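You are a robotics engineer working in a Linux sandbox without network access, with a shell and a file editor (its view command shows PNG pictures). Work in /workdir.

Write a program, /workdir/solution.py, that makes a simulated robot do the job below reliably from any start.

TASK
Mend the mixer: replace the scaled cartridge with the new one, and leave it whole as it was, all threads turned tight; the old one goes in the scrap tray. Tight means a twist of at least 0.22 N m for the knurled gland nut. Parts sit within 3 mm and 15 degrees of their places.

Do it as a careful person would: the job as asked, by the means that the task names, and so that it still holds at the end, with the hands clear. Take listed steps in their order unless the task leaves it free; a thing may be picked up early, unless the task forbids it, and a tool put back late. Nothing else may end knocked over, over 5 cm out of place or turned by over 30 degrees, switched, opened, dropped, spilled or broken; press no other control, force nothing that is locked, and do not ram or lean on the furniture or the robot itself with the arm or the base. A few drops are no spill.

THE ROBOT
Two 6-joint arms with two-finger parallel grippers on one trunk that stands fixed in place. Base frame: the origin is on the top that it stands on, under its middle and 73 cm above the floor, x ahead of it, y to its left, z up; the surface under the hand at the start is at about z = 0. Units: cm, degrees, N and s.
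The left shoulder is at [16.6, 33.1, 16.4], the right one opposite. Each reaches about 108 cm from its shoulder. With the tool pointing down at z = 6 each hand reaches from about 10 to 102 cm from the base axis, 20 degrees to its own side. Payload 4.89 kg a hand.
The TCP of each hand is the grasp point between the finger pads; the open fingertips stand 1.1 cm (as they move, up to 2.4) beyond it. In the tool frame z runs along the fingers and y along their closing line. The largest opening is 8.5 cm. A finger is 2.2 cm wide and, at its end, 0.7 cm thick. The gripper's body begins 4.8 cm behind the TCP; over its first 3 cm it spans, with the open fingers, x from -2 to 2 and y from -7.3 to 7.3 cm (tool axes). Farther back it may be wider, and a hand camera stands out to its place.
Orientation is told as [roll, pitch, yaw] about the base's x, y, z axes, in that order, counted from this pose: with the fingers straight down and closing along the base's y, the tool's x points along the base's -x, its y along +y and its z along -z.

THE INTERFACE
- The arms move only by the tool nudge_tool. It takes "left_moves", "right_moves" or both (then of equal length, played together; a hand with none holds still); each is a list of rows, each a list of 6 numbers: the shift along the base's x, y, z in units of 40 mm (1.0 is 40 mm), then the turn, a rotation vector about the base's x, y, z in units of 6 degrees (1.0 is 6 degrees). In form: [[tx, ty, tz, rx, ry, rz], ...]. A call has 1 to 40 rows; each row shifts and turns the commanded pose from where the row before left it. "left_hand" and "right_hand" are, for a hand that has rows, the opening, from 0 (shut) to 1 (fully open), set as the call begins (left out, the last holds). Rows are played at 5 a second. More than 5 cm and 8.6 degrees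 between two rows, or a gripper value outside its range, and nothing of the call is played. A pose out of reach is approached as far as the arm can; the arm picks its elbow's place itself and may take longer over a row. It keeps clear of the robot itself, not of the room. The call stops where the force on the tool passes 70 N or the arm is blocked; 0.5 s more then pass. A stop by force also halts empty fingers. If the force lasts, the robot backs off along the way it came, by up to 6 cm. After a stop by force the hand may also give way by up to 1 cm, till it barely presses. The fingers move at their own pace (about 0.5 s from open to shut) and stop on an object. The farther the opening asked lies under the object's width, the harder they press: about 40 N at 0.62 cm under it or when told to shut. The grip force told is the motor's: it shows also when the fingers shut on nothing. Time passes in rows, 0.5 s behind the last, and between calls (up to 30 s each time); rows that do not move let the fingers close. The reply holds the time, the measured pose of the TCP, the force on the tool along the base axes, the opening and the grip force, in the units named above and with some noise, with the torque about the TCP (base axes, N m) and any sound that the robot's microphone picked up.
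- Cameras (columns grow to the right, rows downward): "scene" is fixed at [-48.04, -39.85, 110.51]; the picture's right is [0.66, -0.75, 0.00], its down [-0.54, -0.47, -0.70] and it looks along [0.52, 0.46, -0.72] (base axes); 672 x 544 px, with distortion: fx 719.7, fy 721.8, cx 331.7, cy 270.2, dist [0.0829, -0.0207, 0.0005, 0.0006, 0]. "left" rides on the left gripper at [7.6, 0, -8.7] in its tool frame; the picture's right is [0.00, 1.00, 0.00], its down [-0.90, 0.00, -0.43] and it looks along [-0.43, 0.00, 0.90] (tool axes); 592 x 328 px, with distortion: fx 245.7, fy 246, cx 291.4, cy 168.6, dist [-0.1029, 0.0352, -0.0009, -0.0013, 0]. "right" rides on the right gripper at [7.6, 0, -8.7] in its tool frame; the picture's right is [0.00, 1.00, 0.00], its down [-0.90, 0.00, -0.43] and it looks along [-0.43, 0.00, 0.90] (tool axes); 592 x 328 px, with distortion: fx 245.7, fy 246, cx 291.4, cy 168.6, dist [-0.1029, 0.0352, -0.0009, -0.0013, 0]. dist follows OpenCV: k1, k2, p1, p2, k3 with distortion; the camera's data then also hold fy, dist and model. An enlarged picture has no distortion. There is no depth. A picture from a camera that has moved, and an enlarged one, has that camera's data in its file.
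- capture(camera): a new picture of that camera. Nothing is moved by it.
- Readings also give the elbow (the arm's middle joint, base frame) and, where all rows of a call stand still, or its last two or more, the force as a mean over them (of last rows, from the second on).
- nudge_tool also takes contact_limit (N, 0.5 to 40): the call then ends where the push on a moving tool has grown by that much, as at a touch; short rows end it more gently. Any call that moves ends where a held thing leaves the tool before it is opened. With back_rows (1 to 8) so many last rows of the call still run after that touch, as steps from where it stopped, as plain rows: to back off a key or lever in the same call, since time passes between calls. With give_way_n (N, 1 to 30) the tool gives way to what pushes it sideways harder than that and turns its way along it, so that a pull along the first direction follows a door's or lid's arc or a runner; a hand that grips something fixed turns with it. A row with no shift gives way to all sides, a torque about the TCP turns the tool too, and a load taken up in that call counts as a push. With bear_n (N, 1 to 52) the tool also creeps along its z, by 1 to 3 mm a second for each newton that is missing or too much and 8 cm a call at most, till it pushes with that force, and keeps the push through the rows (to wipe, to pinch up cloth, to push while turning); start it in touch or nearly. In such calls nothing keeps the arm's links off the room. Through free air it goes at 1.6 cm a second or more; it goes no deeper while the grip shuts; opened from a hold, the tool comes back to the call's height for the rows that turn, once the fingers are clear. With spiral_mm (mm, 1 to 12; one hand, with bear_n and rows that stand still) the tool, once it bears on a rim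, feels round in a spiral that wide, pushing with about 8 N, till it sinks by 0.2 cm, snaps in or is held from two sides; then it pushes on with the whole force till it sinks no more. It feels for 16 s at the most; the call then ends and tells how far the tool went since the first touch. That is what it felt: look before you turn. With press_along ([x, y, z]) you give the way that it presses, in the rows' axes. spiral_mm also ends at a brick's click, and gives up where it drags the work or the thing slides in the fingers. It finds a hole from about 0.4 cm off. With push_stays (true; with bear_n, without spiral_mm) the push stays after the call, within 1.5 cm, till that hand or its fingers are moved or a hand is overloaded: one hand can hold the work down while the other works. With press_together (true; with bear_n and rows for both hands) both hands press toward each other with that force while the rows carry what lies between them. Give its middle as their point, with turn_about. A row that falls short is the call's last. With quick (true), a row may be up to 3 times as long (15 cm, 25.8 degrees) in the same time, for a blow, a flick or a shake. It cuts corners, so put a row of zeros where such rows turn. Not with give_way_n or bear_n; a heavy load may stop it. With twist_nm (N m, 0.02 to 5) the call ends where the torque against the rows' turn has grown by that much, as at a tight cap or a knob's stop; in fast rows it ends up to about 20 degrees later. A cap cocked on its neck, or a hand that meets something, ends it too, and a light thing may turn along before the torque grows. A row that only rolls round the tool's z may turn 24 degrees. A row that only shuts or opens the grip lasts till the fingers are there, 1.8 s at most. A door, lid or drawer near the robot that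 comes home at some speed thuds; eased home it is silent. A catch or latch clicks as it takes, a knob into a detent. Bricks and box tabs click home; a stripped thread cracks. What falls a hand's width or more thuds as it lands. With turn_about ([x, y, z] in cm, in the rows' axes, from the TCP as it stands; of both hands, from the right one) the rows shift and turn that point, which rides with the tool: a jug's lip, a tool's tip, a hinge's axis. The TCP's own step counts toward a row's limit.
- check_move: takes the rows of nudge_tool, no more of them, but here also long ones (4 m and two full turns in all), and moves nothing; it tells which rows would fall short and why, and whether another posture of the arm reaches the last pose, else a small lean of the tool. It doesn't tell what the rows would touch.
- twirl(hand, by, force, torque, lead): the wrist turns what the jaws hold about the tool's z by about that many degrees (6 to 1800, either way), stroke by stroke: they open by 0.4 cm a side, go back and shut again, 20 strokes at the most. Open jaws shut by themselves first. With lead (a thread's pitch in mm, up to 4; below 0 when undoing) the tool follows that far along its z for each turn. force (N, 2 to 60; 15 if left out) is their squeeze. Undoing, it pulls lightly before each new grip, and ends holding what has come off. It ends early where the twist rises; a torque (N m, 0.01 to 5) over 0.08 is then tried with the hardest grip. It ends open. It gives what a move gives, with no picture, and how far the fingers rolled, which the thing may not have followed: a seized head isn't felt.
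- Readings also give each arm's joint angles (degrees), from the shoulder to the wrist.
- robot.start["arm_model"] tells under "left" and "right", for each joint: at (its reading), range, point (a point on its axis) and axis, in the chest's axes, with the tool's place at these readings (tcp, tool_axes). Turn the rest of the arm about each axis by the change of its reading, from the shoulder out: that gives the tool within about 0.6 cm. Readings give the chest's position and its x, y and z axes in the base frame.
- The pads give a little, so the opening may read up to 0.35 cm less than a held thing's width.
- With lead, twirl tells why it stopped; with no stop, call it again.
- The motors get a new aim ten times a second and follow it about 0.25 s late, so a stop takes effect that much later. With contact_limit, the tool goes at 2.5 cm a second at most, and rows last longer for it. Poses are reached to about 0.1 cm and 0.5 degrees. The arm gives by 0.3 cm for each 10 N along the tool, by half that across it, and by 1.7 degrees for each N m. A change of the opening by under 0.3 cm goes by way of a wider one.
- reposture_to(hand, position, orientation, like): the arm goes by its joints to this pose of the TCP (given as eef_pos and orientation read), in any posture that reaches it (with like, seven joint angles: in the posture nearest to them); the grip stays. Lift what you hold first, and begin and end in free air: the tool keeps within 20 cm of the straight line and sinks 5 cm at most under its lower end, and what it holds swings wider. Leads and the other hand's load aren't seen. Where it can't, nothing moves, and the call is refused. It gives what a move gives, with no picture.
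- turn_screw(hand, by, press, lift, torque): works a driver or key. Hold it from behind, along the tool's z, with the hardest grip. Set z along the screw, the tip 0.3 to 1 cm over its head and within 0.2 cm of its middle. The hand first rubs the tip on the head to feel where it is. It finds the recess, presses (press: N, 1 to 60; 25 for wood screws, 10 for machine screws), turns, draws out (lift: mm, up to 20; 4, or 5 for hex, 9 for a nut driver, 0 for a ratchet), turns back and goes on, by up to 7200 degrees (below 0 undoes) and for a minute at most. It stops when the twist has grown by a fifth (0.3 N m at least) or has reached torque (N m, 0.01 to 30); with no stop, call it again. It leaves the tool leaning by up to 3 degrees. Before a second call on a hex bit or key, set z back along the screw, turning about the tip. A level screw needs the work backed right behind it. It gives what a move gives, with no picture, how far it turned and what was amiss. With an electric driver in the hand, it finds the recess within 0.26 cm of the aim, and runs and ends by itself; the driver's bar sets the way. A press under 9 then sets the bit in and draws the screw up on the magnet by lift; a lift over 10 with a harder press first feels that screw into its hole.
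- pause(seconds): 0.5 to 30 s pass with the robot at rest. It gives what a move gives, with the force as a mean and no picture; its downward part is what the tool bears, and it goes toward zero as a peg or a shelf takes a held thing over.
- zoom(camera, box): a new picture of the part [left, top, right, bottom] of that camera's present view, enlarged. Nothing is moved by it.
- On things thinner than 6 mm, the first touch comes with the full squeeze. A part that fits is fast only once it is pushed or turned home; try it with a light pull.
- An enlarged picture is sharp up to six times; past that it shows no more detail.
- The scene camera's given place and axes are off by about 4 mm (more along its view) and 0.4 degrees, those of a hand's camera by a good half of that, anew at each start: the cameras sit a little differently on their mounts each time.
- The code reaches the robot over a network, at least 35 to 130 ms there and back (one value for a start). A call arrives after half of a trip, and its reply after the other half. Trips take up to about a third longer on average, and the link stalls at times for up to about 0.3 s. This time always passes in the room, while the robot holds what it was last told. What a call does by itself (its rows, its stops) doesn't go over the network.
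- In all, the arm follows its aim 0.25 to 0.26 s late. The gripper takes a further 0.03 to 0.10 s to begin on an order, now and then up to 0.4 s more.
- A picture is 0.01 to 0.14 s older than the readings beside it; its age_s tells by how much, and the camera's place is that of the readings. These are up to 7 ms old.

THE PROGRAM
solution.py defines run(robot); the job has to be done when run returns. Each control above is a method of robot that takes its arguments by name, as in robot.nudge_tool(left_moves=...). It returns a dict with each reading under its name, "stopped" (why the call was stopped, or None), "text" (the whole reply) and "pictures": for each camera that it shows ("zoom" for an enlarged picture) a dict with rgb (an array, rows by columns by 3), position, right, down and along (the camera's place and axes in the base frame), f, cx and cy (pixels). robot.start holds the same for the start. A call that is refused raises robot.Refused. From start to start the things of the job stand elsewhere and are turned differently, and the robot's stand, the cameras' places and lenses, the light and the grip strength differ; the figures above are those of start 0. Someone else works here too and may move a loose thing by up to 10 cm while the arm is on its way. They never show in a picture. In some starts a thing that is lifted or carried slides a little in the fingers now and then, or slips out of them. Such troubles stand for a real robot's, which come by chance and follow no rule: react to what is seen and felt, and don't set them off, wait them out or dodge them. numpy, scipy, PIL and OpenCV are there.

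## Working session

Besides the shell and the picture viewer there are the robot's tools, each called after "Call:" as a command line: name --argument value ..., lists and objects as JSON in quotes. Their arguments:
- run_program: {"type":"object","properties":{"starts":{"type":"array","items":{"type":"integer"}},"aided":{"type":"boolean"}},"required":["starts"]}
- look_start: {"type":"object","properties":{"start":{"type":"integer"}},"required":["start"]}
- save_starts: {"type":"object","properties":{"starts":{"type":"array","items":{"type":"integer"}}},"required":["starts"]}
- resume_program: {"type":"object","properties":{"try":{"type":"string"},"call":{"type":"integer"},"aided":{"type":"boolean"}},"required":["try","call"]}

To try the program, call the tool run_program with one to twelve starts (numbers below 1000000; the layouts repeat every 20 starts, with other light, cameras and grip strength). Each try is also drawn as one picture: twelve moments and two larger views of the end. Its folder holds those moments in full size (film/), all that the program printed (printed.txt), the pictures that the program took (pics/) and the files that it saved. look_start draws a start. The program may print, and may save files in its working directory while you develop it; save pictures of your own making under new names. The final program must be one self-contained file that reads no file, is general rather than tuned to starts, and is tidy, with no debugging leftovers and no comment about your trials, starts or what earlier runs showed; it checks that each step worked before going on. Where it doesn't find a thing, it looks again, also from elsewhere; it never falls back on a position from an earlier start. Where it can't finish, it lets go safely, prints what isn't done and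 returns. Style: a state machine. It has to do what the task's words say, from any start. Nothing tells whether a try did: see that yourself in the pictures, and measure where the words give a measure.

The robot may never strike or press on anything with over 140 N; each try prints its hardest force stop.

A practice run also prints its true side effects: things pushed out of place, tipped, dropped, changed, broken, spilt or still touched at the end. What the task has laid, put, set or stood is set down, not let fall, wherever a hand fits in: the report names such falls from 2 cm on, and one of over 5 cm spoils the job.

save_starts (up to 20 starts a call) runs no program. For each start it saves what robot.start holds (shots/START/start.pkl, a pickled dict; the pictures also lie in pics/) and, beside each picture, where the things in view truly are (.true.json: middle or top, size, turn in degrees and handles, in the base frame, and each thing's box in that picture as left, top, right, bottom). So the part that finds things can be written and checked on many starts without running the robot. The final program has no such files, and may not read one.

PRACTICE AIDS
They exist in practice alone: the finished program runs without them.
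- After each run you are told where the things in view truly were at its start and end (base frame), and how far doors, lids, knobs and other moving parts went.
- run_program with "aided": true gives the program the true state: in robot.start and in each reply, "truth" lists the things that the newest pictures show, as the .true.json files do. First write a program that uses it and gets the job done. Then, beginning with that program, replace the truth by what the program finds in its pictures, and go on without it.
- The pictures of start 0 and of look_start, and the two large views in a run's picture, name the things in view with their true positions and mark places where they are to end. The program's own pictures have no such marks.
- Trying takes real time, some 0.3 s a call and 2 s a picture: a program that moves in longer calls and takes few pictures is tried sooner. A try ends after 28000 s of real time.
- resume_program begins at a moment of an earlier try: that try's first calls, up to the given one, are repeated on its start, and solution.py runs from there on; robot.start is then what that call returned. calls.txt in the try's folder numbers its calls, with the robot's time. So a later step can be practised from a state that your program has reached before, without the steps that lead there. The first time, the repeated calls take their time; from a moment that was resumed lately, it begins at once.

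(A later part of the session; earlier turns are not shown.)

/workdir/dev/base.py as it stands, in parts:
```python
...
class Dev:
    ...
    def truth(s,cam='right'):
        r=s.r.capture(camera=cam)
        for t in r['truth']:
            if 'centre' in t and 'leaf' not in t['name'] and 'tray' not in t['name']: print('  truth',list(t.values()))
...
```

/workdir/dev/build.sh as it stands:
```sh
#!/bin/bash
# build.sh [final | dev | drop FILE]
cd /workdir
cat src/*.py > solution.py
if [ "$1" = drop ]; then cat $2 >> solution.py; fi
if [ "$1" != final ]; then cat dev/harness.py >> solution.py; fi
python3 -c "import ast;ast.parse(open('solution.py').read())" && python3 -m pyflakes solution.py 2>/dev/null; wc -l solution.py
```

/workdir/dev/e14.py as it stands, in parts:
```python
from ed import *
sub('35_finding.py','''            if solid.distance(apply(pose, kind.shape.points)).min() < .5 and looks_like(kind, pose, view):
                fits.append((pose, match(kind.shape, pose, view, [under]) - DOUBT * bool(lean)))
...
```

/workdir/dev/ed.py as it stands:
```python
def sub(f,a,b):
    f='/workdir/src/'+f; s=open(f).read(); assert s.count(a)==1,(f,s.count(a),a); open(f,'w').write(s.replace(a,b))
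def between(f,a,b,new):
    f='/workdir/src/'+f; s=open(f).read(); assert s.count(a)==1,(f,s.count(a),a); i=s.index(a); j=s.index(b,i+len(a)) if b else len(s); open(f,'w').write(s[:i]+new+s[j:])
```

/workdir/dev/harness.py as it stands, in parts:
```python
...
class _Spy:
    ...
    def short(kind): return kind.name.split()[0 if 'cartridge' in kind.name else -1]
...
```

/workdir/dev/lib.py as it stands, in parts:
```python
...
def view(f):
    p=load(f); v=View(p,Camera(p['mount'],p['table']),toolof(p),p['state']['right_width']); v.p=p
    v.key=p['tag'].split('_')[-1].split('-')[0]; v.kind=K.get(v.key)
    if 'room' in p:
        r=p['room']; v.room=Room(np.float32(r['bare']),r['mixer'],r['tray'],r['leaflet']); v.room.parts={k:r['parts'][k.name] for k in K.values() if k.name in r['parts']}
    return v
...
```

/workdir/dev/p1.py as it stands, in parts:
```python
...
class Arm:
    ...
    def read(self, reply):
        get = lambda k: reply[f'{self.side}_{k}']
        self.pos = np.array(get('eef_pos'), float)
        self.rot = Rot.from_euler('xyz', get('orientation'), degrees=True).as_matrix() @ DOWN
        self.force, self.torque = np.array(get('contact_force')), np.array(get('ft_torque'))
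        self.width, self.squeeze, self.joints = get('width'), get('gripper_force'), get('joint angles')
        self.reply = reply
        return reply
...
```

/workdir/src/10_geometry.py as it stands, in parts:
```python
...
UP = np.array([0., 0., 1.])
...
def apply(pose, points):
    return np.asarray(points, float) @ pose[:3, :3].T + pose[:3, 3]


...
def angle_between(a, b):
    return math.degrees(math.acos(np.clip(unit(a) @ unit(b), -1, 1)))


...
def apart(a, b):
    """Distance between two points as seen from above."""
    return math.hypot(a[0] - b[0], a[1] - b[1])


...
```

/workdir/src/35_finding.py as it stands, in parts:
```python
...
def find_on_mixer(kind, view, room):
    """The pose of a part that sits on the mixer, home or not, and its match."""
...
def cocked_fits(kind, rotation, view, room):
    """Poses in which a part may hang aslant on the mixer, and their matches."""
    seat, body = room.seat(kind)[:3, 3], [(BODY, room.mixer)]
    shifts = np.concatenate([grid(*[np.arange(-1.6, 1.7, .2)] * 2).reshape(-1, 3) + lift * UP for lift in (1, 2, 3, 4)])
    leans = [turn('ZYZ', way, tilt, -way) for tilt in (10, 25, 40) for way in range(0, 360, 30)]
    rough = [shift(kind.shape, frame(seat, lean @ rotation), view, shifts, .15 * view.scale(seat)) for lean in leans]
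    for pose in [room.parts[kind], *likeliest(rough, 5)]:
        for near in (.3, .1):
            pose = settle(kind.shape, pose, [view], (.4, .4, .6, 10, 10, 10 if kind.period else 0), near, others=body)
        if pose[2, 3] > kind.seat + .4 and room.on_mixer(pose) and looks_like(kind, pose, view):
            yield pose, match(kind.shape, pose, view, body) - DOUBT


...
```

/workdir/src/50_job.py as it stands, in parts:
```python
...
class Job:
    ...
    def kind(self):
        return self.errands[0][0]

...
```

Call:
run_program --starts '[483,488,480,492,494,495,497,498,430,431,432,433]' --aided true

```text
start 483: the program ran to its end; ended at 661 s after 538 calls; force stops 0; side effects: none; picture: runs/055_start483/film.png
truly, at the start (base frame, cm): new cartridge middle [32.2, -2.4, 3.2], turned 123.0 degrees; mixer lever middle [32.0, 15.0, 10.0], turned -90.0 degrees; chrome dome middle [34.0, 15.0, 6.9], turned -90.0 degrees; scrap tray top [24.5, -13.9, 0.4], turned -55.0 degrees; mixer leaflet middle [55.2, 19.3, 13.3], turned -74.0 degrees; scrap tray middle [24.5, -13.9, 1.3], turned -55.0 degrees
truly, at the end (base frame, cm): new cartridge middle [34.0, 15.0, 7.2], turned 90.0 degrees; mixer lever middle [32.1, 15.0, 10.0], turned -90.0 degrees; chrome dome middle [34.0, 15.0, 6.9], turned -90.0 degrees; scaled cartridge middle [25.0, -13.4, 3.6], turned -89.0 degrees; scrap tray top [24.5, -13.9, 0.4], turned -55.0 degrees; mixer leaflet middle [55.2, 19.3, 13.3], turned -74.0 degrees; scrap tray middle [24.5, -13.9, 1.3], turned -55.0 degrees
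[163] The pressure ring slipped from the fingers.
[386] The gland nut took a twist of 0.24 N m.
[457] The gland nut took a twist of 0.31 N m.
[506] The lever slipped from the fingers.
[538] Done: the mixer is whole with its new cartridge, and the scaled one is in the tray.
[538] t 660.6 real 595 extra: reco:ring-tab#163 sear:ring-tab#166 sc ti reco:lever-mix#506 sear:lever-mix#509 ap gr li in

start 488: the program ran to its end; ended at 868 s after 686 calls; force stops 0; side effects: none; picture: runs/055_start488/film.png
truly, at the start (base frame, cm): new cartridge middle [29.1, 8.8, 3.2], turned 67.0 degrees; mixer lever middle [27.0, 20.0, 10.0], turned -90.0 degrees; chrome dome middle [29.0, 20.0, 6.9], turned -90.0 degrees; scrap tray top [29.1, -13.8, 0.4], turned -68.0 degrees; mixer leaflet middle [49.6, 15.9, 13.3], turned -90.0 degrees; scrap tray middle [29.1, -13.8, 1.3], turned -68.0 degrees
truly, at the end (base frame, cm): new cartridge middle [29.0, 20.0, 7.2], turned 89.0 degrees; mixer lever middle [27.0, 20.0, 10.0], turned -90.0 degrees; chrome dome middle [29.0, 20.0, 6.9], turned 179.0 degrees; scaled cartridge middle [29.0, -13.5, 3.6], turned -89.0 degrees; scrap tray top [29.1, -13.8, 0.4], turned -68.0 degrees; mixer leaflet middle [49.6, 15.9, 13.3], turned -90.0 degrees; scrap tray middle [29.1, -13.8, 1.3], turned -68.0 degrees
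[64] The lever slipped from the fingers.
[82] The lever slipped from the fingers.
[173] The dome slipped from the fingers.
[320] The pressure ring slipped from the fingers.
[378] The gland nut slipped from the fingers.
[483] The gland nut took a twist of 0.41 N m.
[493] The dome is not seen where it was.
[513] The dome slipped from the fingers.
[595] The lever slipped from the fingers.
[686] Done: the mixer is whole with its new cartridge, and the scaled one is in the tray.
[686] t 868.5 real 719 extra: reco:lever-tab#64 sear:lever-tab#67 ap gr li reco:lever-tab#82 sear:lever-tab#87 ap appr:lever-tab#94 gr li se sear:lever-tab#118 appr:lever-tab#127 grip:lever-tab#133 lift:lever-tab#136 se re ch reco:dome-tab#173 sear:dome-tab#176 ap reco:ring-mix#320 sear:ring-mix#323 ap gr li reco:nut-mix#378 sear:nut-mix#381 ap gr li in sear:dome-mix#493 ap reco:dome-mix#513 sear:dome-mix#516 ap gr li appr:dome-mix#548 gr li in re ch reco:lever-mix#595 sear:lever-mix#598 ap gr li sear:lever-mix#629 ap gr li se re ch appr:lever-mix#660 grip:lever-mix#667 lift:lever-mix#670 in re ch

start 480: the program ran to its end; ended at 578 s after 447 calls; force stops 0; side effects: none; picture: runs/055_start480/film.png
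truly, at the start (base frame, cm): new cartridge middle [9.2, 16.3, 3.2], turned 48.0 degrees; mixer lever middle [22.0, 20.0, 10.0], turned -90.0 degrees; chrome dome middle [24.0, 20.0, 6.9], turned -90.0 degrees; scrap tray top [25.0, -1.6, 0.4], turned 17.0 degrees; scrap tray middle [25.0, -1.6, 1.3], turned 17.0 degrees; mixer leaflet middle [51.1, 28.3, 13.3], turned -95.0 degrees
truly, at the end (base frame, cm): mixer lever middle [22.0, 20.0, 10.0], turned -90.0 degrees; chrome dome middle [24.0, 20.0, 6.9], turned -90.0 degrees; scaled cartridge middle [25.0, -1.5, 3.6], turned -87.0 degrees; scrap tray top [25.0, -1.6, 0.4], turned 17.0 degrees; mixer leaflet middle [51.1, 28.3, 13.3], turned -95.0 degrees; scrap tray middle [25.0, -1.6, 1.3], turned 17.0 degrees
[190] The scaled cartridge slipped from the fingers.
[367] The gland nut took a twist of 0.33 N m.
[413] The lever slipped from the fingers.
[447] Done: the mixer is whole with its new cartridge, and the scaled one is in the tray.
[447] t 577.5 real 462 extra: reco:scaled-tra#190 sear:scaled-tra#193 ap gr li se reco:lever-mix#413 sear:lever-mix#416 ap gr li in

start 492: the program ran to its end; ended at 181 s after 185 calls; force stops 0; side effects: none; picture: runs/055_start492/film.png
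truly, at the start (base frame, cm): new cartridge middle [44.9, 18.1, 3.2], turned 87.0 degrees; mixer lever middle [32.0, 15.0, 10.0], turned -90.0 degrees; chrome dome middle [34.0, 15.0, 6.9], turned -90.0 degrees; scrap tray top [32.2, -14.1, 0.4], turned -79.0 degrees; mixer leaflet middle [59.2, 22.1, 13.3], turned -93.0 degrees; scrap tray middle [32.2, -14.1, 1.3], turned -79.0 degrees
truly, at the end (base frame, cm): new cartridge middle [44.9, 18.1, 3.2], turned 87.0 degrees; mixer lever middle [14.6, 19.8, 1.1], turned 53.0 degrees; chrome dome middle [34.0, 15.0, 6.9], turned -90.0 degrees; scaled cartridge middle [34.0, 15.0, 7.2], turned -90.0 degrees; scrap tray top [32.2, -14.1, 0.4], turned -79.0 degrees
[59] The lever slipped from the fingers.
[160] Gave up: a place is out of reach.
[185] Not done: lever standing on the table; dome standing on the table; gland nut standing on the table; pressure ring standing on the table; scaled cartridge in the scrap tray; new cartridge fitted to the mixer; pressure ring fitted to the mixer; gland nut fitted to the mixer; dome fitted to the mixer; lever fitted to the mixer.
[185] t 181.1 real 158 extra: reco:lever-tab#59 sear:lever-tab#62 ap gr li se sear:lever-tab#135 ap gr li se

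start 494: the program ran to its end; ended at 612 s after 497 calls; force stops 0; side effects: none; picture: runs/055_start494/film.png
truly, at the start (base frame, cm): new cartridge middle [30.2, -4.8, 3.2], turned -47.0 degrees; mixer lever middle [27.0, 10.0, 10.0], turned -90.0 degrees; chrome dome middle [29.0, 10.0, 6.9], turned -90.0 degrees; scrap tray top [17.5, -13.4, 0.4], turned 131.0 degrees; mixer leaflet middle [52.4, 9.9, 13.3], turned -78.0 degrees
truly, at the end (base frame, cm): mixer lever middle [27.0, 10.0, 10.0], turned -90.0 degrees; chrome dome middle [29.0, 10.0, 6.9], turned -90.0 degrees; scaled cartridge middle [17.5, -13.1, 3.6], turned -89.0 degrees; scrap tray top [17.5, -13.4, 0.4], turned 131.0 degrees; mixer leaflet middle [52.4, 9.9, 13.3], turned -78.0 degrees; scrap tray middle [17.5, -13.4, 1.3], turned 131.0 degrees
[65] The lever slipped from the fingers.
[93] The dome slipped from the fingers.
[227] The pressure ring is not seen where it was.
[345] The gland nut took a twist of 0.36 N m.
[388] The lever slipped from the fingers.
[497] Done: the mixer is whole with its new cartridge, and the scaled one is in the tray.
[497] t 612.0 real 502 extra: reco:lever-tab#65 sear:lever-tab#68 reco:dome-tab#93 sear:dome-tab#96 sear:ring-mix#227 ap reco:lever-mix#388 sear:lever-mix#391 ap gr li sear:lever-mix#430 ap gr li se re ch appr:lever-mix#471 grip:lever-mix#478 lift:lever-mix#481 in re ch

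start 495: the program ran to its end; ended at 1420 s after 1033 calls; force stops 0; side effects: none; picture: runs/055_start495/film.png
truly, at the start (base frame, cm): new cartridge middle [20.2, -9.3, 3.2], turned -98.0 degrees; mixer lever middle [22.0, 5.0, 10.0], turned -90.0 degrees; chrome dome middle [24.0, 5.0, 6.9], turned -90.0 degrees; scrap tray top [32.1, -23.5, 0.4], turned -73.0 degrees; mixer leaflet middle [43.7, 14.1, 13.3], turned -72.0 degrees; scrap tray middle [32.1, -23.5, 1.3], turned -73.0 degrees
truly, at the end (base frame, cm): new cartridge middle [25.9, 4.3, 7.7], turned -108.0 degrees; pressure ring middle [12.9, 19.0, 0.4], turned 180.0 degrees; mixer lever middle [42.7, -33.8, 1.1], turned 128.0 degrees; knurled gland nut middle [29.2, -9.0, 1.5], turned 174.0 degrees; scaled cartridge middle [32.0, -23.6, 3.6], turned -88.0 degrees; scrap tray top [32.1, -23.5, 0.4], turned -73.0 degrees; scrap tray middle [32.1, -23.5, 1.3], turned -73.0 degrees
[64] The lever slipped from the fingers.
[272] The gland nut slipped from the fingers.
[373] The new cartridge slipped from the fingers.
[657] The new cartridge is not seen where it was.
[1032] Gave up: step SEARCH failed 14 times.
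[1033] Not done: new cartridge fitted to the mixer; pressure ring fitted to the mixer; gland nut fitted to the mixer; dome fitted to the mixer; lever fitted to the mixer.
[1033] t 1419.5 real 1169 extra: reco:lever-tab#64 sear:lever-tab#67 ap gr li se sear:lever-tab#95 ap gr li se re ch sear:lever-tab#124 appr:lever-tab#133 grip:lever-tab#139 lift:lever-tab#143 set_:lever-tab#146 re ch reco:nut-tab#272 sear:nut-tab#275 ap gr li se ap reco:new-mix#373 sear:new-mix#376 sear:new-mix#421 sear:new-mix#466 sear:new-mix#515 sear:new-mix#561 sear:new-mix#608 ap sear:new-mix#657 sear:new-mix#704 sear:new-mix#754 sear:new-mix#802 sear:new-mix#846 sear:new-mix#893 sear:new-mix#942 sear:new-mix#987

start 497: the program ran to its end; ended at 752 s after 539 calls; force stops 0; side effects: mixer worn was dropped, not set down; picture: runs/055_start497/film.png
truly, at the start (base frame, cm): new cartridge middle [19.7, 13.3, 3.2], turned 76.0 degrees; mixer lever middle [32.0, 10.0, 10.0], turned -90.0 degrees; chrome dome middle [34.0, 10.0, 6.9], turned -90.0 degrees; scrap tray top [33.9, -8.8, 0.4], turned 98.0 degrees; mixer leaflet middle [60.5, 15.1, 13.3], turned -82.0 degrees; scrap tray middle [33.9, -8.8, 1.3], turned 98.0 degrees
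truly, at the end (base frame, cm): mixer lever middle [32.0, 10.1, 10.0], turned -90.0 degrees; chrome dome middle [34.0, 10.0, 6.9], turned -89.0 degrees; scaled cartridge middle [34.0, -9.0, 3.6], turned -86.0 degrees; scrap tray top [33.9, -8.8, 0.4], turned 98.0 degrees; mixer leaflet middle [60.5, 15.1, 13.3], turned -82.0 degrees; scrap tray middle [33.9, -8.8, 1.3], turned 98.0 degrees
[63] The lever slipped from the fingers.
[185] The gland nut slipped from the fingers.
[270] The scaled cartridge slipped from the fingers.
[373] The gland nut slipped from the fingers.
[467] The gland nut took a twist of 0.34 N m.
[507] The lever slipped from the fingers.
[539] Done: the mixer is whole with its new cartridge, and the scaled one is in the tray.
[539] t 752.4 real 583 extra: reco:lever-tab#63 sear:lever-tab#66 ap gr li se sear:lever-tab#94 ap gr li se re ch reco:nut-tab#185 sear:nut-tab#188 ap gr un li reco:scaled-tra#270 sear:scaled-tra#273 ap gr li se reco:nut-mix#373 sear:nut-mix#376 ap gr li in reco:lever-mix#507 sear:lever-mix#510 ap gr li

start 498: the program ran to its end; ended at 568 s after 452 calls; force stops 0; side effects: none; picture: runs/055_start498/film.png
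truly, at the start (base frame, cm): new cartridge middle [10.5, 0.4, 3.2], turned -16.0 degrees; mixer lever middle [27.0, 15.0, 10.0], turned -90.0 degrees; chrome dome middle [29.0, 15.0, 6.9], turned -90.0 degrees; scrap tray top [24.1, -9.5, 0.4], turned 41.0 degrees; mixer leaflet middle [48.6, 23.8, 13.3], turned -99.0 degrees; scrap tray middle [24.1, -9.5, 1.3], turned 41.0 degrees
truly, at the end (base frame, cm): mixer lever middle [27.0, 15.0, 10.0], turned -90.0 degrees; chrome dome middle [29.0, 15.0, 6.9], turned -90.0 degrees; scaled cartridge middle [24.0, -9.1, 3.6], turned -90.0 degrees; scrap tray top [24.1, -9.5, 0.4], turned 41.0 degrees; mixer leaflet middle [48.6, 23.8, 13.3], turned -99.0 degrees; scrap tray middle [24.1, -9.5, 1.3], turned 41.0 degrees
[66] The lever slipped from the fingers.
[165] The pressure ring slipped from the fingers.
[372] The gland nut took a twist of 0.45 N m.
[422] The lever slipped from the fingers.
[452] Done: the mixer is whole with its new cartridge, and the scaled one is in the tray.
[452] t 568.4 real 472 extra: reco:lever-tab#66 sear:lever-tab#69 reco:ring-tab#165 sear:ring-tab#168 reco:lever-mix#422 sear:lever-mix#425 ap gr li in

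start 430: the program ran to its end; ended at 776 s after 623 calls; force stops 0; side effects: none; picture: runs/055_start430/film.png
truly, at the start (base frame, cm): new cartridge middle [9.9, 2.1, 3.2], turned 169.0 degrees; mixer lever middle [22.0, 15.0, 10.0], turned -90.0 degrees; chrome dome middle [24.0, 15.0, 6.9], turned -90.0 degrees; scrap tray top [18.9, -10.8, 0.4], turned -122.0 degrees; mixer leaflet middle [40.5, 18.8, 13.3], turned -86.0 degrees; scrap tray middle [18.9, -10.8, 1.3], turned -122.0 degrees
truly, at the end (base frame, cm): mixer lever middle [22.0, 15.0, 10.0], turned -90.0 degrees; chrome dome middle [24.0, 15.0, 6.9], turned -90.0 degrees; scaled cartridge middle [19.0, -10.5, 3.6], turned -88.0 degrees; scrap tray top [18.9, -10.8, 0.4], turned -122.0 degrees; mixer leaflet middle [40.7, 19.0, 13.3], turned -86.0 degrees; scrap tray middle [18.9, -10.8, 1.3], turned -122.0 degrees
[68] The lever slipped from the fingers.
[141] The gland nut slipped from the fingers.
[224] The pressure ring slipped from the fingers.
[319] The pressure ring slipped from the fingers.
[486] The gland nut took a twist of 0.34 N m.
[531] The lever slipped from the fingers.
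[623] Done: the mixer is whole with its new cartridge, and the scaled one is in the tray.
[623] t 776.0 real 669 extra: reco:lever-tab#68 sear:lever-tab#71 reco:nut-tab#141 sear:nut-tab#144 ap gr li se sear:nut-tab#177 ap gr li se re ch reco:ring-tab#224 sear:ring-tab#227 ap gr li se reco:ring-mix#319 sear:ring-mix#322 ap gr li reco:lever-mix#531 sear:lever-mix#534 ap gr li sear:lever-mix#565 ap gr li se re ch appr:lever-mix#596 grip:lever-mix#603 lift:lever-mix#607 in re ch

start 431: the program ran to its end; ended at 600 s after 502 calls; force stops 0; side effects: none; picture: runs/055_start431/film.png
truly, at the start (base frame, cm): new cartridge middle [20.2, 1.1, 3.2], turned 40.0 degrees; mixer lever middle [32.0, 5.0, 10.0], turned -90.0 degrees; chrome dome middle [34.0, 5.0, 6.9], turned -90.0 degrees; scrap tray top [33.5, -22.1, 0.4], turned -170.0 degrees; mixer leaflet middle [54.7, 9.6, 13.3], turned -94.0 degrees; scrap tray middle [33.5, -22.1, 1.3], turned -170.0 degrees
truly, at the end (base frame, cm): mixer lever middle [32.1, 5.1, 10.0], turned -90.0 degrees; chrome dome middle [34.0, 5.0, 6.9], turned -89.0 degrees; scaled cartridge middle [33.6, -22.0, 3.6], turned -86.0 degrees; scrap tray top [33.5, -22.1, 0.4], turned -170.0 degrees; mixer leaflet middle [54.7, 9.6, 13.3], turned -94.0 degrees; scrap tray middle [33.5, -22.1, 1.3], turned -170.0 degrees
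[68] The lever slipped from the fingers.
[165] The pressure ring slipped from the fingers.
[242] The pressure ring slipped from the fingers.
[403] The gland nut took a twist of 0.29 N m.
[427] The dome slipped from the fingers.
[470] The lever slipped from the fingers.
[502] Done: the mixer is whole with its new cartridge, and the scaled one is in the tray.
[502] t 599.6 real 494 extra: reco:lever-tab#68 sear:lever-tab#71 reco:ring-tab#165 sear:ring-tab#168 reco:ring-mix#242 sear:ring-mix#245 ap gr li ap gr li in re ch reco:dome-mix#427 sear:dome-mix#430 ap gr li in reco:lever-mix#470 sear:lever-mix#473 ap gr li

start 432: the program ran to its end; ended at 638 s after 527 calls; force stops 0; side effects: none; picture: runs/055_start432/film.png
truly, at the start (base frame, cm): new cartridge middle [44.9, 18.1, 3.2], turned 87.0 degrees; mixer lever middle [32.0, 15.0, 10.0], turned -90.0 degrees; chrome dome middle [34.0, 15.0, 6.9], turned -90.0 degrees; scrap tray top [32.2, -14.1, 0.4], turned -79.0 degrees; mixer leaflet middle [59.2, 22.1, 13.3], turned -93.0 degrees; scrap tray middle [32.2, -14.1, 1.3], turned -79.0 degrees
truly, at the end (base frame, cm): new cartridge middle [34.0, 15.0, 7.2], turned 91.0 degrees; mixer lever middle [32.1, 15.0, 10.0], turned -90.0 degrees; chrome dome middle [34.0, 15.0, 6.9], turned -90.0 degrees; scaled cartridge middle [32.4, -14.0, 3.6], turned -90.0 degrees; scrap tray top [32.2, -14.1, 0.4], turned -79.0 degrees; mixer leaflet middle [59.2, 22.1, 13.3], turned -93.0 degrees; scrap tray middle [32.2, -14.1, 1.3], turned -79.0 degrees
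[63] The lever slipped from the fingers.
[209] The new cartridge slipped from the fingers.
[403] The gland nut took a twist of 0.36 N m.
[448] The lever slipped from the fingers.
[527] Done: the mixer is whole with its new cartridge, and the scaled one is in the tray.
[527] t 637.8 real 526 extra: reco:lever-tab#63 sear:lever-tab#66 reco:new-mix#209 sear:new-mix#212 ap gr li sear:new-mix#239 ap gr li se re ch appr:new-mix#274 grip:new-mix#281 lift:new-mix#285 in re ch reco:lever-mix#448 sear:lever-mix#451 ap gr li ap gr li in re ch

start 433: the program ran to its end; ended at 652 s after 542 calls; force stops 0; side effects: none; picture: runs/055_start433/film.png
truly, at the start (base frame, cm): new cartridge middle [40.3, 10.0, 3.2], turned -34.0 degrees; mixer lever middle [32.0, 10.0, 10.0], turned -90.0 degrees; chrome dome middle [34.0, 10.0, 6.9], turned -90.0 degrees; scrap tray top [29.6, -11.3, 0.4], turned -64.0 degrees; mixer leaflet middle [56.4, 3.4, 13.3], turned -97.0 degrees; scrap tray middle [29.6, -11.3, 1.3], turned -64.0 degrees
truly, at the end (base frame, cm): new cartridge middle [34.0, 10.0, 7.2], turned -89.0 degrees; mixer lever middle [32.0, 10.0, 10.0], turned -90.0 degrees; chrome dome middle [34.0, 10.0, 6.9], turned -90.0 degrees; scaled cartridge middle [29.4, -11.0, 3.6], turned -90.0 degrees; scrap tray top [29.6, -11.3, 0.4], turned -64.0 degrees; mixer leaflet middle [56.4, 3.4, 13.3], turned -97.0 degrees; scrap tray middle [29.6, -11.3, 1.3], turned -64.0 degrees
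[64] The lever slipped from the fingers.
[181] The dome slipped from the fingers.
[467] The gland nut took a twist of 0.30 N m.
[508] The lever slipped from the fingers.
[542] Done: the mixer is whole with its new cartridge, and the scaled one is in the tray.
[542] t 652.0 real 581 extra: reco:lever-tab#64 sear:lever-tab#67 ap gr li se sear:lever-tab#94 ap gr li se re ch sear:lever-tab#129 appr:lever-tab#136 grip:lever-tab#142 lift:lever-tab#145 set_:lever-tab#148 re ch reco:dome-tab#181 sear:dome-tab#184 reco:lever-mix#508 sear:lever-mix#511 ap gr li
```

```bash
cd /workdir; grep -l "leant" runs/055*/log.txt; grep -B9 -A2 "Gave up" runs/055_start492/log.txt | cut -c1-420; grep -A1 "^160 " runs/055_start492/log.txt | cut -c150-; grep "find_on_mixer new" runs/055_start495/log.txt | head -8 | cut -c1-160; F=$(grep -B1 "find_on_mixer new" runs/055_start495/log.txt | grep zoom | head -6 | awk '{printf "055_start495/%03d* ", $1}'); set -f; C=3 W=600 H=333 python3 dev/data.py $F
```

```text
152 nudge {moves: 9} t=150.1 p=[36.99, -28.06, 16.02] o=[0.2, -29.9, -33.4] F=[-0.7, 0.2, -0.9] T=0.02 w=6.51 gf=32.4 
153 zoom lift_lever-tab
##    find_in_hand lever 0.66 foot [ 39.92 -27.58  15.09] tilt 89 yaw 58 | err [ 0.1  -0.03 -0.06] tilt 90 dyaw 88 (0.1s)
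## SET_DOWN lever-tab 3 t 150.1
156 nudge {moves: 25} t=156.6 p=[18.95, 21.89, 16.09] o=[0.0, 58.0, 89.4] F=[0.2, -0.4, -0.8] T=-0.03 w=6.51 gf=32.9 
157 capture set_down_lever-tab
158 zoom set_down_lever-tab
##    find_in_hand lever 0.54 foot [16.91 21.03 13.63] tilt 4 yaw 172 | err [-0.06 -0.11 -0.35] tilt 2 dyaw -1 (0.1s)
160 nudge {moves: 8} t=159.0 p=[18.91, 21.95, 8.68] o=[0.3, 59.5, 89.4] F=[-0.1, 0.1, -1.2] T=0.01 w=6.51 gf=32.7 right hand out of reach, approached as far as the arm can: row 6 (row 6: the arm would meet the other arm; short by 1.3 cm and 0.0 degrees)
## Gave up: a place is out of reach.
   check right hand would fall short: row 1 (row 1: the arm would meet the other arm; short by 2.5 cm and 16.0 degrees; another posture of the arm reaches the last pose)
   check right hand would fall short: row 1, 2, 3, 4, 5, 6 (row 1: the arm would meet the other arm; short by 3.9 cm and 28.0 degrees; another posture of the arm reaches
 as far as the arm can: row 6 (row 6: the arm would meet the other arm; short by 1.3 cm and 0.0 degrees)

##    find_on_mixer new 0.30 foot [22.76  4.93  6.3 ] tilt 14 yaw 68 | err [-3.85  0.35  1.71] tilt 74 dyaw 86 (1.0s)
##    find_on_mixer new 0.22 foot [25.51  6.07  4.75] tilt 29 yaw 21 | err [ 0.34  0.41 -0.14] tilt 74 dyaw 39 (1.0s)
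##    find_on_mixer new 0.25 foot [25.64  5.7   4.43] tilt 11 yaw 59 | err [-0.21  2.03 -0.13] tilt 74 dyaw 77 (1.0s)
##    find_on_mixer new 0.28 foot [22.71  4.85  7.15] tilt 12 yaw 155 | err [-3.47  1.18  2.58] tilt 74 dyaw -7 (1.0s)
##    find_on_mixer new 0.22 foot [23.68  3.13  8.65] tilt 14 yaw 106 | err [-2.8  -1.73  4.05] tilt 74 dyaw -56 (0.9s)
##    find_on_mixer new 0.21 foot [26.07  6.25  9.13] tilt 11 yaw 179 | err [0.23 2.58 4.57] tilt 74 dyaw 17 (0.8s)
##    find_on_mixer new 0.31 foot [22.37  6.44 10.12] tilt 14 yaw 47 | err [-4.32  2.08  5.52] tilt 74 dyaw 65 (0.8s)
##    find_on_mixer new 0.26 foot [24.13  4.88  8.4 ] tilt 40 yaw 152 | err [-0.04 -0.5   3.17] tilt 74 dyaw -10 (0.7s)
```

View /workdir/pics/a.png

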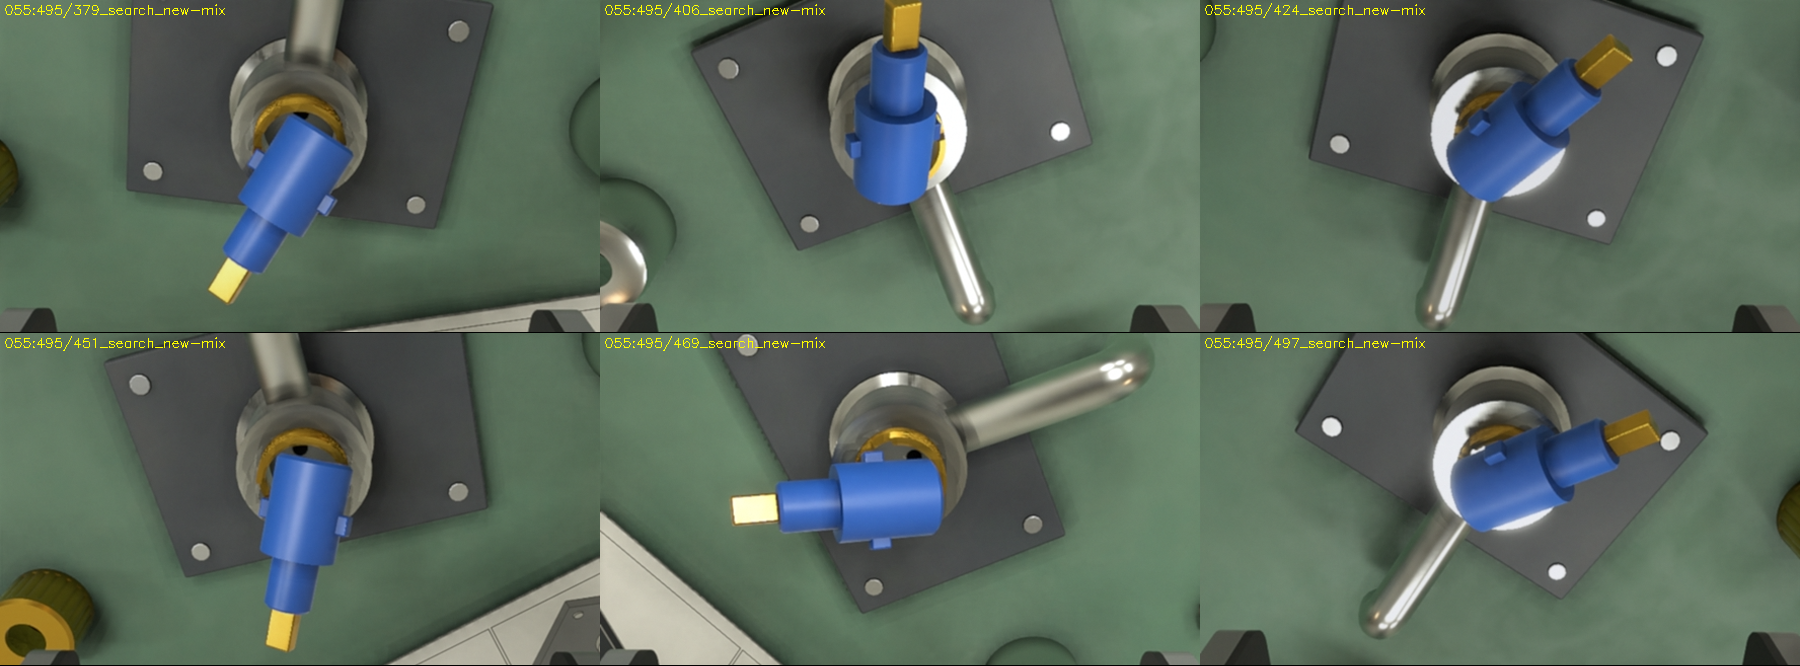

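```bash
cd /workdir; cat > solution.py <<'E'
def run(robot):
    for n in (1, 2, 9):
        for dz in (-13.6, -11.6, -9):
            r = robot.check_move(right_moves=[[0, 0, dz / 4 / n, -1.5 / 6 / n, 0, 0]] * n)
            print(n, dz, r['text'][:230].replace('\n', ' '))
E
```

```text
(no output)
```

Call:
resume_program --try "055_start492" --call 158 --aided true

```text
start 492: the program ran to its end; ended at 158 s after 9 calls; force stops 0; side effects: mixer lever is still touched; picture: runs/056_start492/film.png
truly, at the start (base frame, cm): new cartridge middle [44.9, 18.1, 3.2], turned 87.0 degrees; mixer lever middle [32.0, 15.0, 10.0], turned -90.0 degrees; chrome dome middle [34.0, 15.0, 6.9], turned -90.0 degrees; scrap tray top [32.2, -14.1, 0.4], turned -79.0 degrees; mixer leaflet middle [59.2, 22.1, 13.3], turned -93.0 degrees; scrap tray middle [32.2, -14.1, 1.3], turned -79.0 degrees
truly, at the end (base frame, cm): new cartridge middle [44.9, 18.1, 3.2], turned 87.0 degrees; mixer lever middle [18.9, 20.8, 15.0], turned 83.0 degrees; chrome dome middle [34.0, 15.0, 6.9], turned -90.0 degrees; scaled cartridge middle [34.0, 15.0, 7.2], turned -90.0 degrees; scrap tray top [32.2, -14.1, 0.4], turned -79.0 degrees; mixer leaflet middle [59.2, 22.1, 13.3], turned -93.0 degrees; scrap tray middle [32.2, -14.1, 1.3], turned -79.0 degrees
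1 -13.6 every row is in reach
1 -11.6 every row is in reach
1 -9 every row is in reach
2 -13.6 every row is in reach
2 -11.6 every row is in reach
2 -9 every row is in reach
9 -13.6 every row is in reach
9 -11.6 every row is in reach
9 -9 every row is in reach
```

```bash
cd /workdir; dev/build.sh final; cd dev; cat > r7.py <<'E'
from lib import *
import time
from multiprocessing import Pool
def cases():
    out=[]
    for log in sorted(glob.glob('/workdir/runs/0[45][0-9]_start*/log.txt')):
        L=open(log).read().split('\n'); n=0
        for a,b in zip(L,L[1:]):
            if 'find_on_mixer' in b and 'zoom search' in a and n<10:
                g=glob.glob(os.path.dirname(log)+'/%03d_*.pkl'%int(a.split()[0])); n+=1
                if g: out.append((g[0],b))
    return out
def one(c):
    f,old=c; v=view(f); room=v.room
    pose,s=find_on_mixer(v.kind,v,room); t=truth(v.p,v.key)
    there=t is not None and apart(t['centre'],room.mixer[:3,3])<3.5 and t['centre'][2]>5
    txt='%s: %.2f (old %s) tilt %.0f'%(short(f),s,old.split()[3],angle_between(pose[:3,2],UP))
    if there:
        c=apply(pose,(v.kind.shape.low+v.kind.shape.high)/2); txt+='/%s err %s'%(t['tilt'],c-t['centre'])
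    return there,s,float(old.split()[3]),txt
if __name__=='__main__':
    R=Pool(2).map(one,cases()); print(len(R),sum(r[0] for r in R))
    for k in (True,False):
        print('there',k)
        for there,s,o,txt in R:
            if there==k and (abs(s-o)>.02 or s<.5 if k else s>.44): print(txt)
E
python3 - <<'E'
from ed import *
sub('35_finding.py',"for tilt in (10, 25, 40) for way","for tilt in range(10, 90, 15) for way")
E
time python3 r7.py
```

```text
1541 solution.py
238 66
there True
055:495/379_search_new-mix: 0.62 (old 0.30) tilt 76/74 err [ 0.02  0.01 -0.17]
055:495/406_search_new-mix: 0.63 (old 0.22) tilt 73/74 err [ 0.03  0.02 -0.17]
055:495/424_search_new-mix: 0.57 (old 0.25) tilt 73/74 err [ 0.04 -0.03 -0.08]
055:495/451_search_new-mix: 0.53 (old 0.28) tilt 75/74 err [ 0.08 -0.04 -0.24]
055:495/469_search_new-mix: 0.47 (old 0.22) tilt 77/74 err [ 0.09  0.13 -0.4 ]
055:495/497_search_new-mix: 0.61 (old 0.21) tilt 74/74 err [-0.05 -0.1  -0.3 ]
055:495/518_search_new-mix: 0.44 (old 0.31) tilt 82/74 err [-0.31  0.15  0.34]
055:495/546_search_new-mix: 0.62 (old 0.26) tilt 73/74 err [ 0.03  0.02 -0.2 ]
055:495/564_search_new-mix: 0.58 (old 0.29) tilt 78/74 err [-0.07  0.06 -0.04]
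there False
044:400/208_search_ring-tab: 0.66 (old 0.66) tilt 0
044:400/220_search_ring-tab: 0.47 (old 0.47) tilt 0
044:401/267_search_ring-tab: 0.48 (old 0.48) tilt 0
044:403/169_search_nut-tab: 0.46 (old 0.23) tilt 94
044:403/239_search_ring-tab: 0.54 (old 0.54) tilt 0
044:403/254_search_ring-tab: 0.49 (old 0.49) tilt 0
044:404/237_search_ring-tab: 0.60 (old 0.60) tilt 0
044:404/251_search_ring-tab: 0.45 (old 0.45) tilt 0
044:405/208_search_nut-tab: 0.56 (old 0.56) tilt 0
044:406/188_search_nut-tab: 0.56 (old 0.56) tilt 0
044:406/284_search_ring-tab: 0.69 (old 0.69) tilt 0
044:407/213_search_ring-tab: 0.50 (old 0.50) tilt 29
044:407/219_search_ring-tab: 0.47 (old 0.47) tilt 0
044:407/269_search_ring-tab: 0.47 (old 0.47) tilt 0
044:407/278_search_ring-tab: 0.55 (old 0.55) tilt 24
044:408/146_search_nut-tab: 0.49 (old 0.27) tilt 90
044:408/162_search_nut-tab: 0.55 (old 0.55) tilt 0
044:409/261_search_ring-tab: 0.50 (old 0.50) tilt 15
044:410/220_search_nut-tab: 0.44 (old 0.44) tilt 0
044:410/306_search_ring-tab: 0.52 (old 0.52) tilt 21
044:411/247_search_ring-tab: 0.58 (old 0.58) tilt 0
048:467/274_search_ring-mix: 0.46 (old 0.44) tilt 70
048:467/399_search_ring-mix: 0.48 (old 0.48) tilt 0
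048:467/454_search_ring-mix: 0.45 (old 0.45) tilt 25
048:467/749_search_ring-mix: 0.44 (old 0.44) tilt 28
real	1m22.162s
user	2m16.903s
sys	0m18.529s
```

```bash
cd /workdir; ls; ls src dev; wc -l src/*; cat dev/build.sh
```

```text
dev
pics
runs
shots
solution.py
src
start0
dev:
ba.py
base.py
build.sh
cal1.pkl
cam.py
data.py
drop.py
drop2.py
drop3.py
e1.py
e10.py
e11.py
e12.py
e13.py
e14.py
e15.py
e16.py
e17.py
e2.py
e3.py
e4.py
e5.py
e6.py
e7.py
e8.py
e9.py
ed.py
fits.pkl
geo1.py
geo2.py
harness.py
hem.py
lib.py
mc.py
mkresume.py
mont.py
mounts.pkl
odd.py
p1.py
p2.py
probe.py
q1.py
q2.py
q3.py
q4.py
q5.py
r1.py
r2.py
r3.py
r4.py
r5.py
r6.out
r6.py
r7.py
res.py
sh.py
slides.py
stack.py
t3.py
t4.py
t5.py
t6.py
t7.py
t8.py
t9.py
t_cal.py
t_cls.py
t_col.py
t_find.py
t_halo.py
t_halo2.py
t_hand.py
t_mix.py
t_on.py
t_sur.py
tints.pkl
tray.py
tune.py
tw.py
x1.py
x2.py

src:
10_geometry.py
20_shapes.py
30_vision.py
33_room.py
35_finding.py
40_arm.py
45_grasps.py
50_job.py
   84 src/10_geometry.py
  124 src/20_shapes.py
  181 src/30_vision.py
   93 src/33_room.py
  238 src/35_finding.py
  213 src/40_arm.py
   85 src/45_grasps.py
  523 src/50_job.py
 1541 total
#!/bin/bash
# build.sh [final | dev | drop FILE]
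cd /workdir
cat src/*.py > solution.py
if [ "$1" = drop ]; then cat $2 >> solution.py; fi
if [ "$1" != final ]; then cat dev/harness.py >> solution.py; fi
python3 -c "import ast;ast.parse(open('solution.py').read())" && python3 -m pyflakes solution.py 2>/dev/null; wc -l solution.py
```

```bash
cd /workdir; cat src/40_arm*
```

```text
# ---------------------------------------------------------------- the arms

WIDEST = 8.5
FINGERS_DOWN = np.diag([-1., 1., -1.])
ARM_LENGTH, WRIST_LENGTH, WRIST_OFFSET = 81.7, 24.2, 13.3
LEAN = 30               # how far the hand may lean any way; further only along the arm, and away from its camera
GIVE = .04              # how far the arm gives along the tool for each N


class Slipped(Exception):
    """The part has left the fingers."""


class Stuck(Exception):
    """The job can't go on."""


@dataclass(frozen=True, eq=False)
class Stance:
    """A pose of the tool. The yaw is not wrapped, as the wrist's turn has ends; the pitch lifts the camera's side."""
    position: np.ndarray
    yaw: float = 0.
    pitch: float = 0.

    @cached_property
    def pose(self):
        return frame(self.position, turn('ZY', self.yaw, self.pitch) @ FINGERS_DOWN)

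    @property
    def height(self):
        return self.position[2]

    def at(self, height):
        return Stance(at_height(self.position, height), self.yaw, self.pitch)

    def raised(self, by):
        return self.at(self.height + by)

    def above(self, height):
        return self.at(max(self.height, height))

    def turned_to(self, yaw):
        return Stance(self.position, yaw, self.pitch)

    def eased(self):
        return Stance(self.position, self.yaw, min(self.pitch, LEAN))

    def way_through(self, goals, step, angle):
        """The stances on the straight lines from goal to goal, at most a step and an angle apart."""
        marks = [np.r_[stance.position, stance.yaw, stance.pitch] for stance in (self, *goals)]
        way = []
        for start, end in zip(marks, marks[1:]):
            count = math.ceil(max(np.linalg.norm((end - start)[:3]) / step, np.linalg.norm((end - start)[3:]) / angle))
            way += [Stance(values[:3], *values[3:]) for values in np.linspace(start, end, count + 1)[1:]]
        return way or [self]


def row_between(start, end):
    """The row that leads from one pose to another."""
    spin = Rotation.from_matrix((end @ inverse(start))[:3, :3]).as_rotvec(degrees=True)
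    return np.r_[(end - start)[:3, 3] / 4, spin / 6].tolist()


class Arm:
    """One arm: its last readings, and the pose that it was last told to take."""
    STILL = [0.] * 6

    def __init__(self, robot, side):
        self.robot, self.side, self.sign = robot, side, 1 if side == 'right' else -1
        self.shoulder = np.add(robot.start['chest position'], robot.start['arm_model'][side]['point'][0])
        self.base = at_height(self.shoulder, 0)
        self.camera = Camera(HAND_CAMERA)
        self.sounds = []
        self._read(robot.start)
        self._aim_here()

    def _read(self, reply):
        self.position = np.array(reply[f'{self.side}_eef_pos'], float)
        self.pose = frame(self.position, turn('xyz', *reply[f'{self.side}_orientation']) @ FINGERS_DOWN)
        self.opening, self.squeeze = reply[f'{self.side}_width'], reply[f'{self.side}_gripper_force']
        self.force, self.torque = np.array(reply[f'{self.side}_contact_force']), reply[f'{self.side}_ft_torque']
        self.joints = reply[f'{self.side}_joint angles']
        self.sounds += re.findall(r'\b(?:snap|pop|crack)\b', ' '.join(re.findall(r'heard:.*', reply['text'])))

    def _aim_here(self):
        about = self.sign * (self.joints[0] - self.joints[6])
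        yaw = about + wrap(bearing(self.pose[:3, 1]) - 90 - about)
        self.aim = self.pose @ frame(-GIVE * (self.force @ self.pose[:3, 2]) * UP)
        self.stance = Stance(self.aim[:3, 3], yaw, math.degrees(math.asin(self.pose[2, 0])))

    def _call(self, control, may_stop=False, **arguments):
        """Runs a control of the robot, and tells why it stopped early, if it did."""
        reply = control(**arguments)
        self._read(reply)
        stop = reply['stopped']
        if stop:
            self._aim_here()
            if 'left the tool' in stop:
                raise Slipped
            if not may_stop and not {'contact_limit', 'twist_nm', 'bear_n'} & set(arguments):
                raise Stuck(f'the arm was stopped: {stop}')
        return stop

    def _nudge(self, rows, opening=None, **options):
        if opening is not None:
            options[f'{self.side}_hand'] = min(opening / WIDEST, 1.)
        return self._call(self.robot.nudge_tool, **{f'{self.side}_moves': rows}, **options)

    def heading(self, stance):
        """The way that the arm points; it is also the yaw at which the wrist's turn is in the middle of its range."""
        span = apply(stance.pose, -WRIST_LENGTH * UP) - self.base
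        return bearing(span) - self.sign * math.degrees(math.asin(min(1, WRIST_OFFSET / math.hypot(*span[:2]))))

    def unwound(self, stance):
        heading = self.heading(stance)
        return stance.turned_to(heading + wrap(stance.yaw - heading))

    def balls(self, stance, opening):
        """The fingers, gripper, camera and wrist as balls: their middles and radii. The last is the forearm's end."""
        tip, half = fingertip(opening), opening / 2
        fingers = [(x, half + .35, tip - .4, .4) for x in (-.7, 0, .7)]
        fingers += [(x, half + .4, tip - 1.3, .6) for x in (-.5, .5)]
        fingers += [(0, half + .8, tip - 3, 1.2), (0, half + 1.4, -3, 1.6), (0, max(half + 1, 3), -6.3, 2.2)]
        body = [(0, 0, -7, 2.5), (0, 0, -12, 4.3), (0, 0, -18, 4.5), (0, 0, -WRIST_LENGTH, 5.5), (7.5, 0, -10, 3)]
        local = np.r_[fingers, np.multiply(fingers, (1, -1, 1, 1)), body]
        aside = self.sign * towards(self.heading(stance) - 90)
        bend = apply(stance.pose, -WRIST_LENGTH * UP) + 10 * self.sign * unit(np.cross(stance.pose[:3, 2], aside))
        wrist = bend + np.outer((0, 6, 16, WRIST_OFFSET), aside)
        return np.r_[apply(stance.pose, local[:, :3]), wrist], np.r_[local[:, 3], 5.5, 5.5, 5.5, 7.5]

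    def allows(self, stance):
        """Whether arm and wrist reach so far, with the bulk of the hand above the table and clear of the forearm."""
        middles, radii = self.balls(stance, WIDEST)
        heading = self.heading(stance)
        return (np.linalg.norm(middles[-1] - self.shoulder) < ARM_LENGTH - 1
                and abs(stance.yaw - heading) < 166
                and abs(stance.pose[:3, 2] @ towards(heading + 90)) < .55
                and (middles[:, 2] - radii)[radii > 2].min() > 1)

    def _rows(self, goals, step, angle):
        poses = [self.aim] + [stance.pose for stance in self.stance.way_through(goals, step, angle)]
        return list(map(row_between, poses, poses[1:]))

    def reaches(self, *goals):
        reply = self.robot.check_move(**{f'{self.side}_moves': self._rows(goals, 15, 30)})
        return 'every row is in reach' in reply['text']

    def move(self, goal, step=4., via=(), **options):
        """Moves straight to a stance, by at most a step in each row. Tells why it stopped early, if it did."""
        rows = self._rows([*via, goal], step, 7)
        for first in range(0, len(rows), 40):
            if stop := self._nudge(rows[first:first + 40], **options):
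                return stop
        miss = self.position - goal.position
        if np.linalg.norm(miss) > 3:
            self._aim_here()
            raise Stuck('a place is out of reach')
        # The next move makes up for a clear miss in free air, and for part of a small one after a fine move.
        trust = 1 if np.linalg.norm(miss) > .3 + .2 * step else .4 if step < 1 else 0
        free = np.linalg.norm(self.force) <= 4
        self.stance = Stance(goal.position + free * trust * miss, goal.yaw, goal.pitch)
        self.aim = self.stance.pose

    def roll(self, by, **options):
        """Turns the upright tool about its axis, anticlockwise from above."""
        count = math.ceil(abs(by) / 20 + 1e-6)
        stop = self._nudge([[0, 0, 0, 0, 0, by / count / 6]] * count, **options)
        if not stop:
            self.stance = self.stance.turned_to(self.stance.yaw + by)
            self.aim = frame(self.aim[:3, 3], turn('z', by) @ self.aim[:3, :3])
        return stop

    def set_opening(self, opening):
        self._nudge([self.STILL], opening)

    def shut(self):
        """Shuts the fingers, and tells whether that went without a stop."""
        return not self._nudge([self.STILL], 0, may_stop=True)

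    def bear(self, force, rows=(STILL,) * 3, **options):
        """Pushes along the tool with a force."""
        self._nudge(list(rows), bear_n=force, **options)
        self._aim_here()

    def wait(self, seconds):
        self._call(self.robot.pause, seconds=seconds)

    def mean_twist(self):
        """The torque that resists a clockwise turn; single readings shake too much."""
        torques = [self.torque[2]]
        for _ in range(5):
            self.wait(.5)
            torques.append(self.torque[2])
        return np.mean(torques)

    def look(self):
        return View(self.robot.capture(camera=self.side)['pictures'][self.side], self.camera, self.pose, self.opening)

    def look_at(self, point, reach):
        """An enlarged picture of all within some reach of a point."""
        lens = self.robot.start['pictures'][self.side]
        size = np.array(lens['rgb'].shape[1::-1])
        x, y, depth = apply(inverse(self.pose @ self.camera.mount), point)
        slope = np.clip(np.array([x, y]) / max(depth, 1), -1.5, 1.5)
        square = slope @ slope
        bulge = 1 + lens['dist'][0] * square + lens['dist'][1] * square ** 2
        pixel = (lens['cx'], lens['cy']) + lens['f'] * slope * bulge
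        half = size * np.clip(reach * lens['f'] / max(depth, 1) / size[1], .08, .5)
        pixel = np.clip(pixel, half, size - half)
        reply = self.robot.zoom(camera=self.side, box=[int(v) for v in (*(pixel - half), *(pixel + half))])
        return View(reply['pictures']['zoom'], self.camera, self.pose, self.opening)
```

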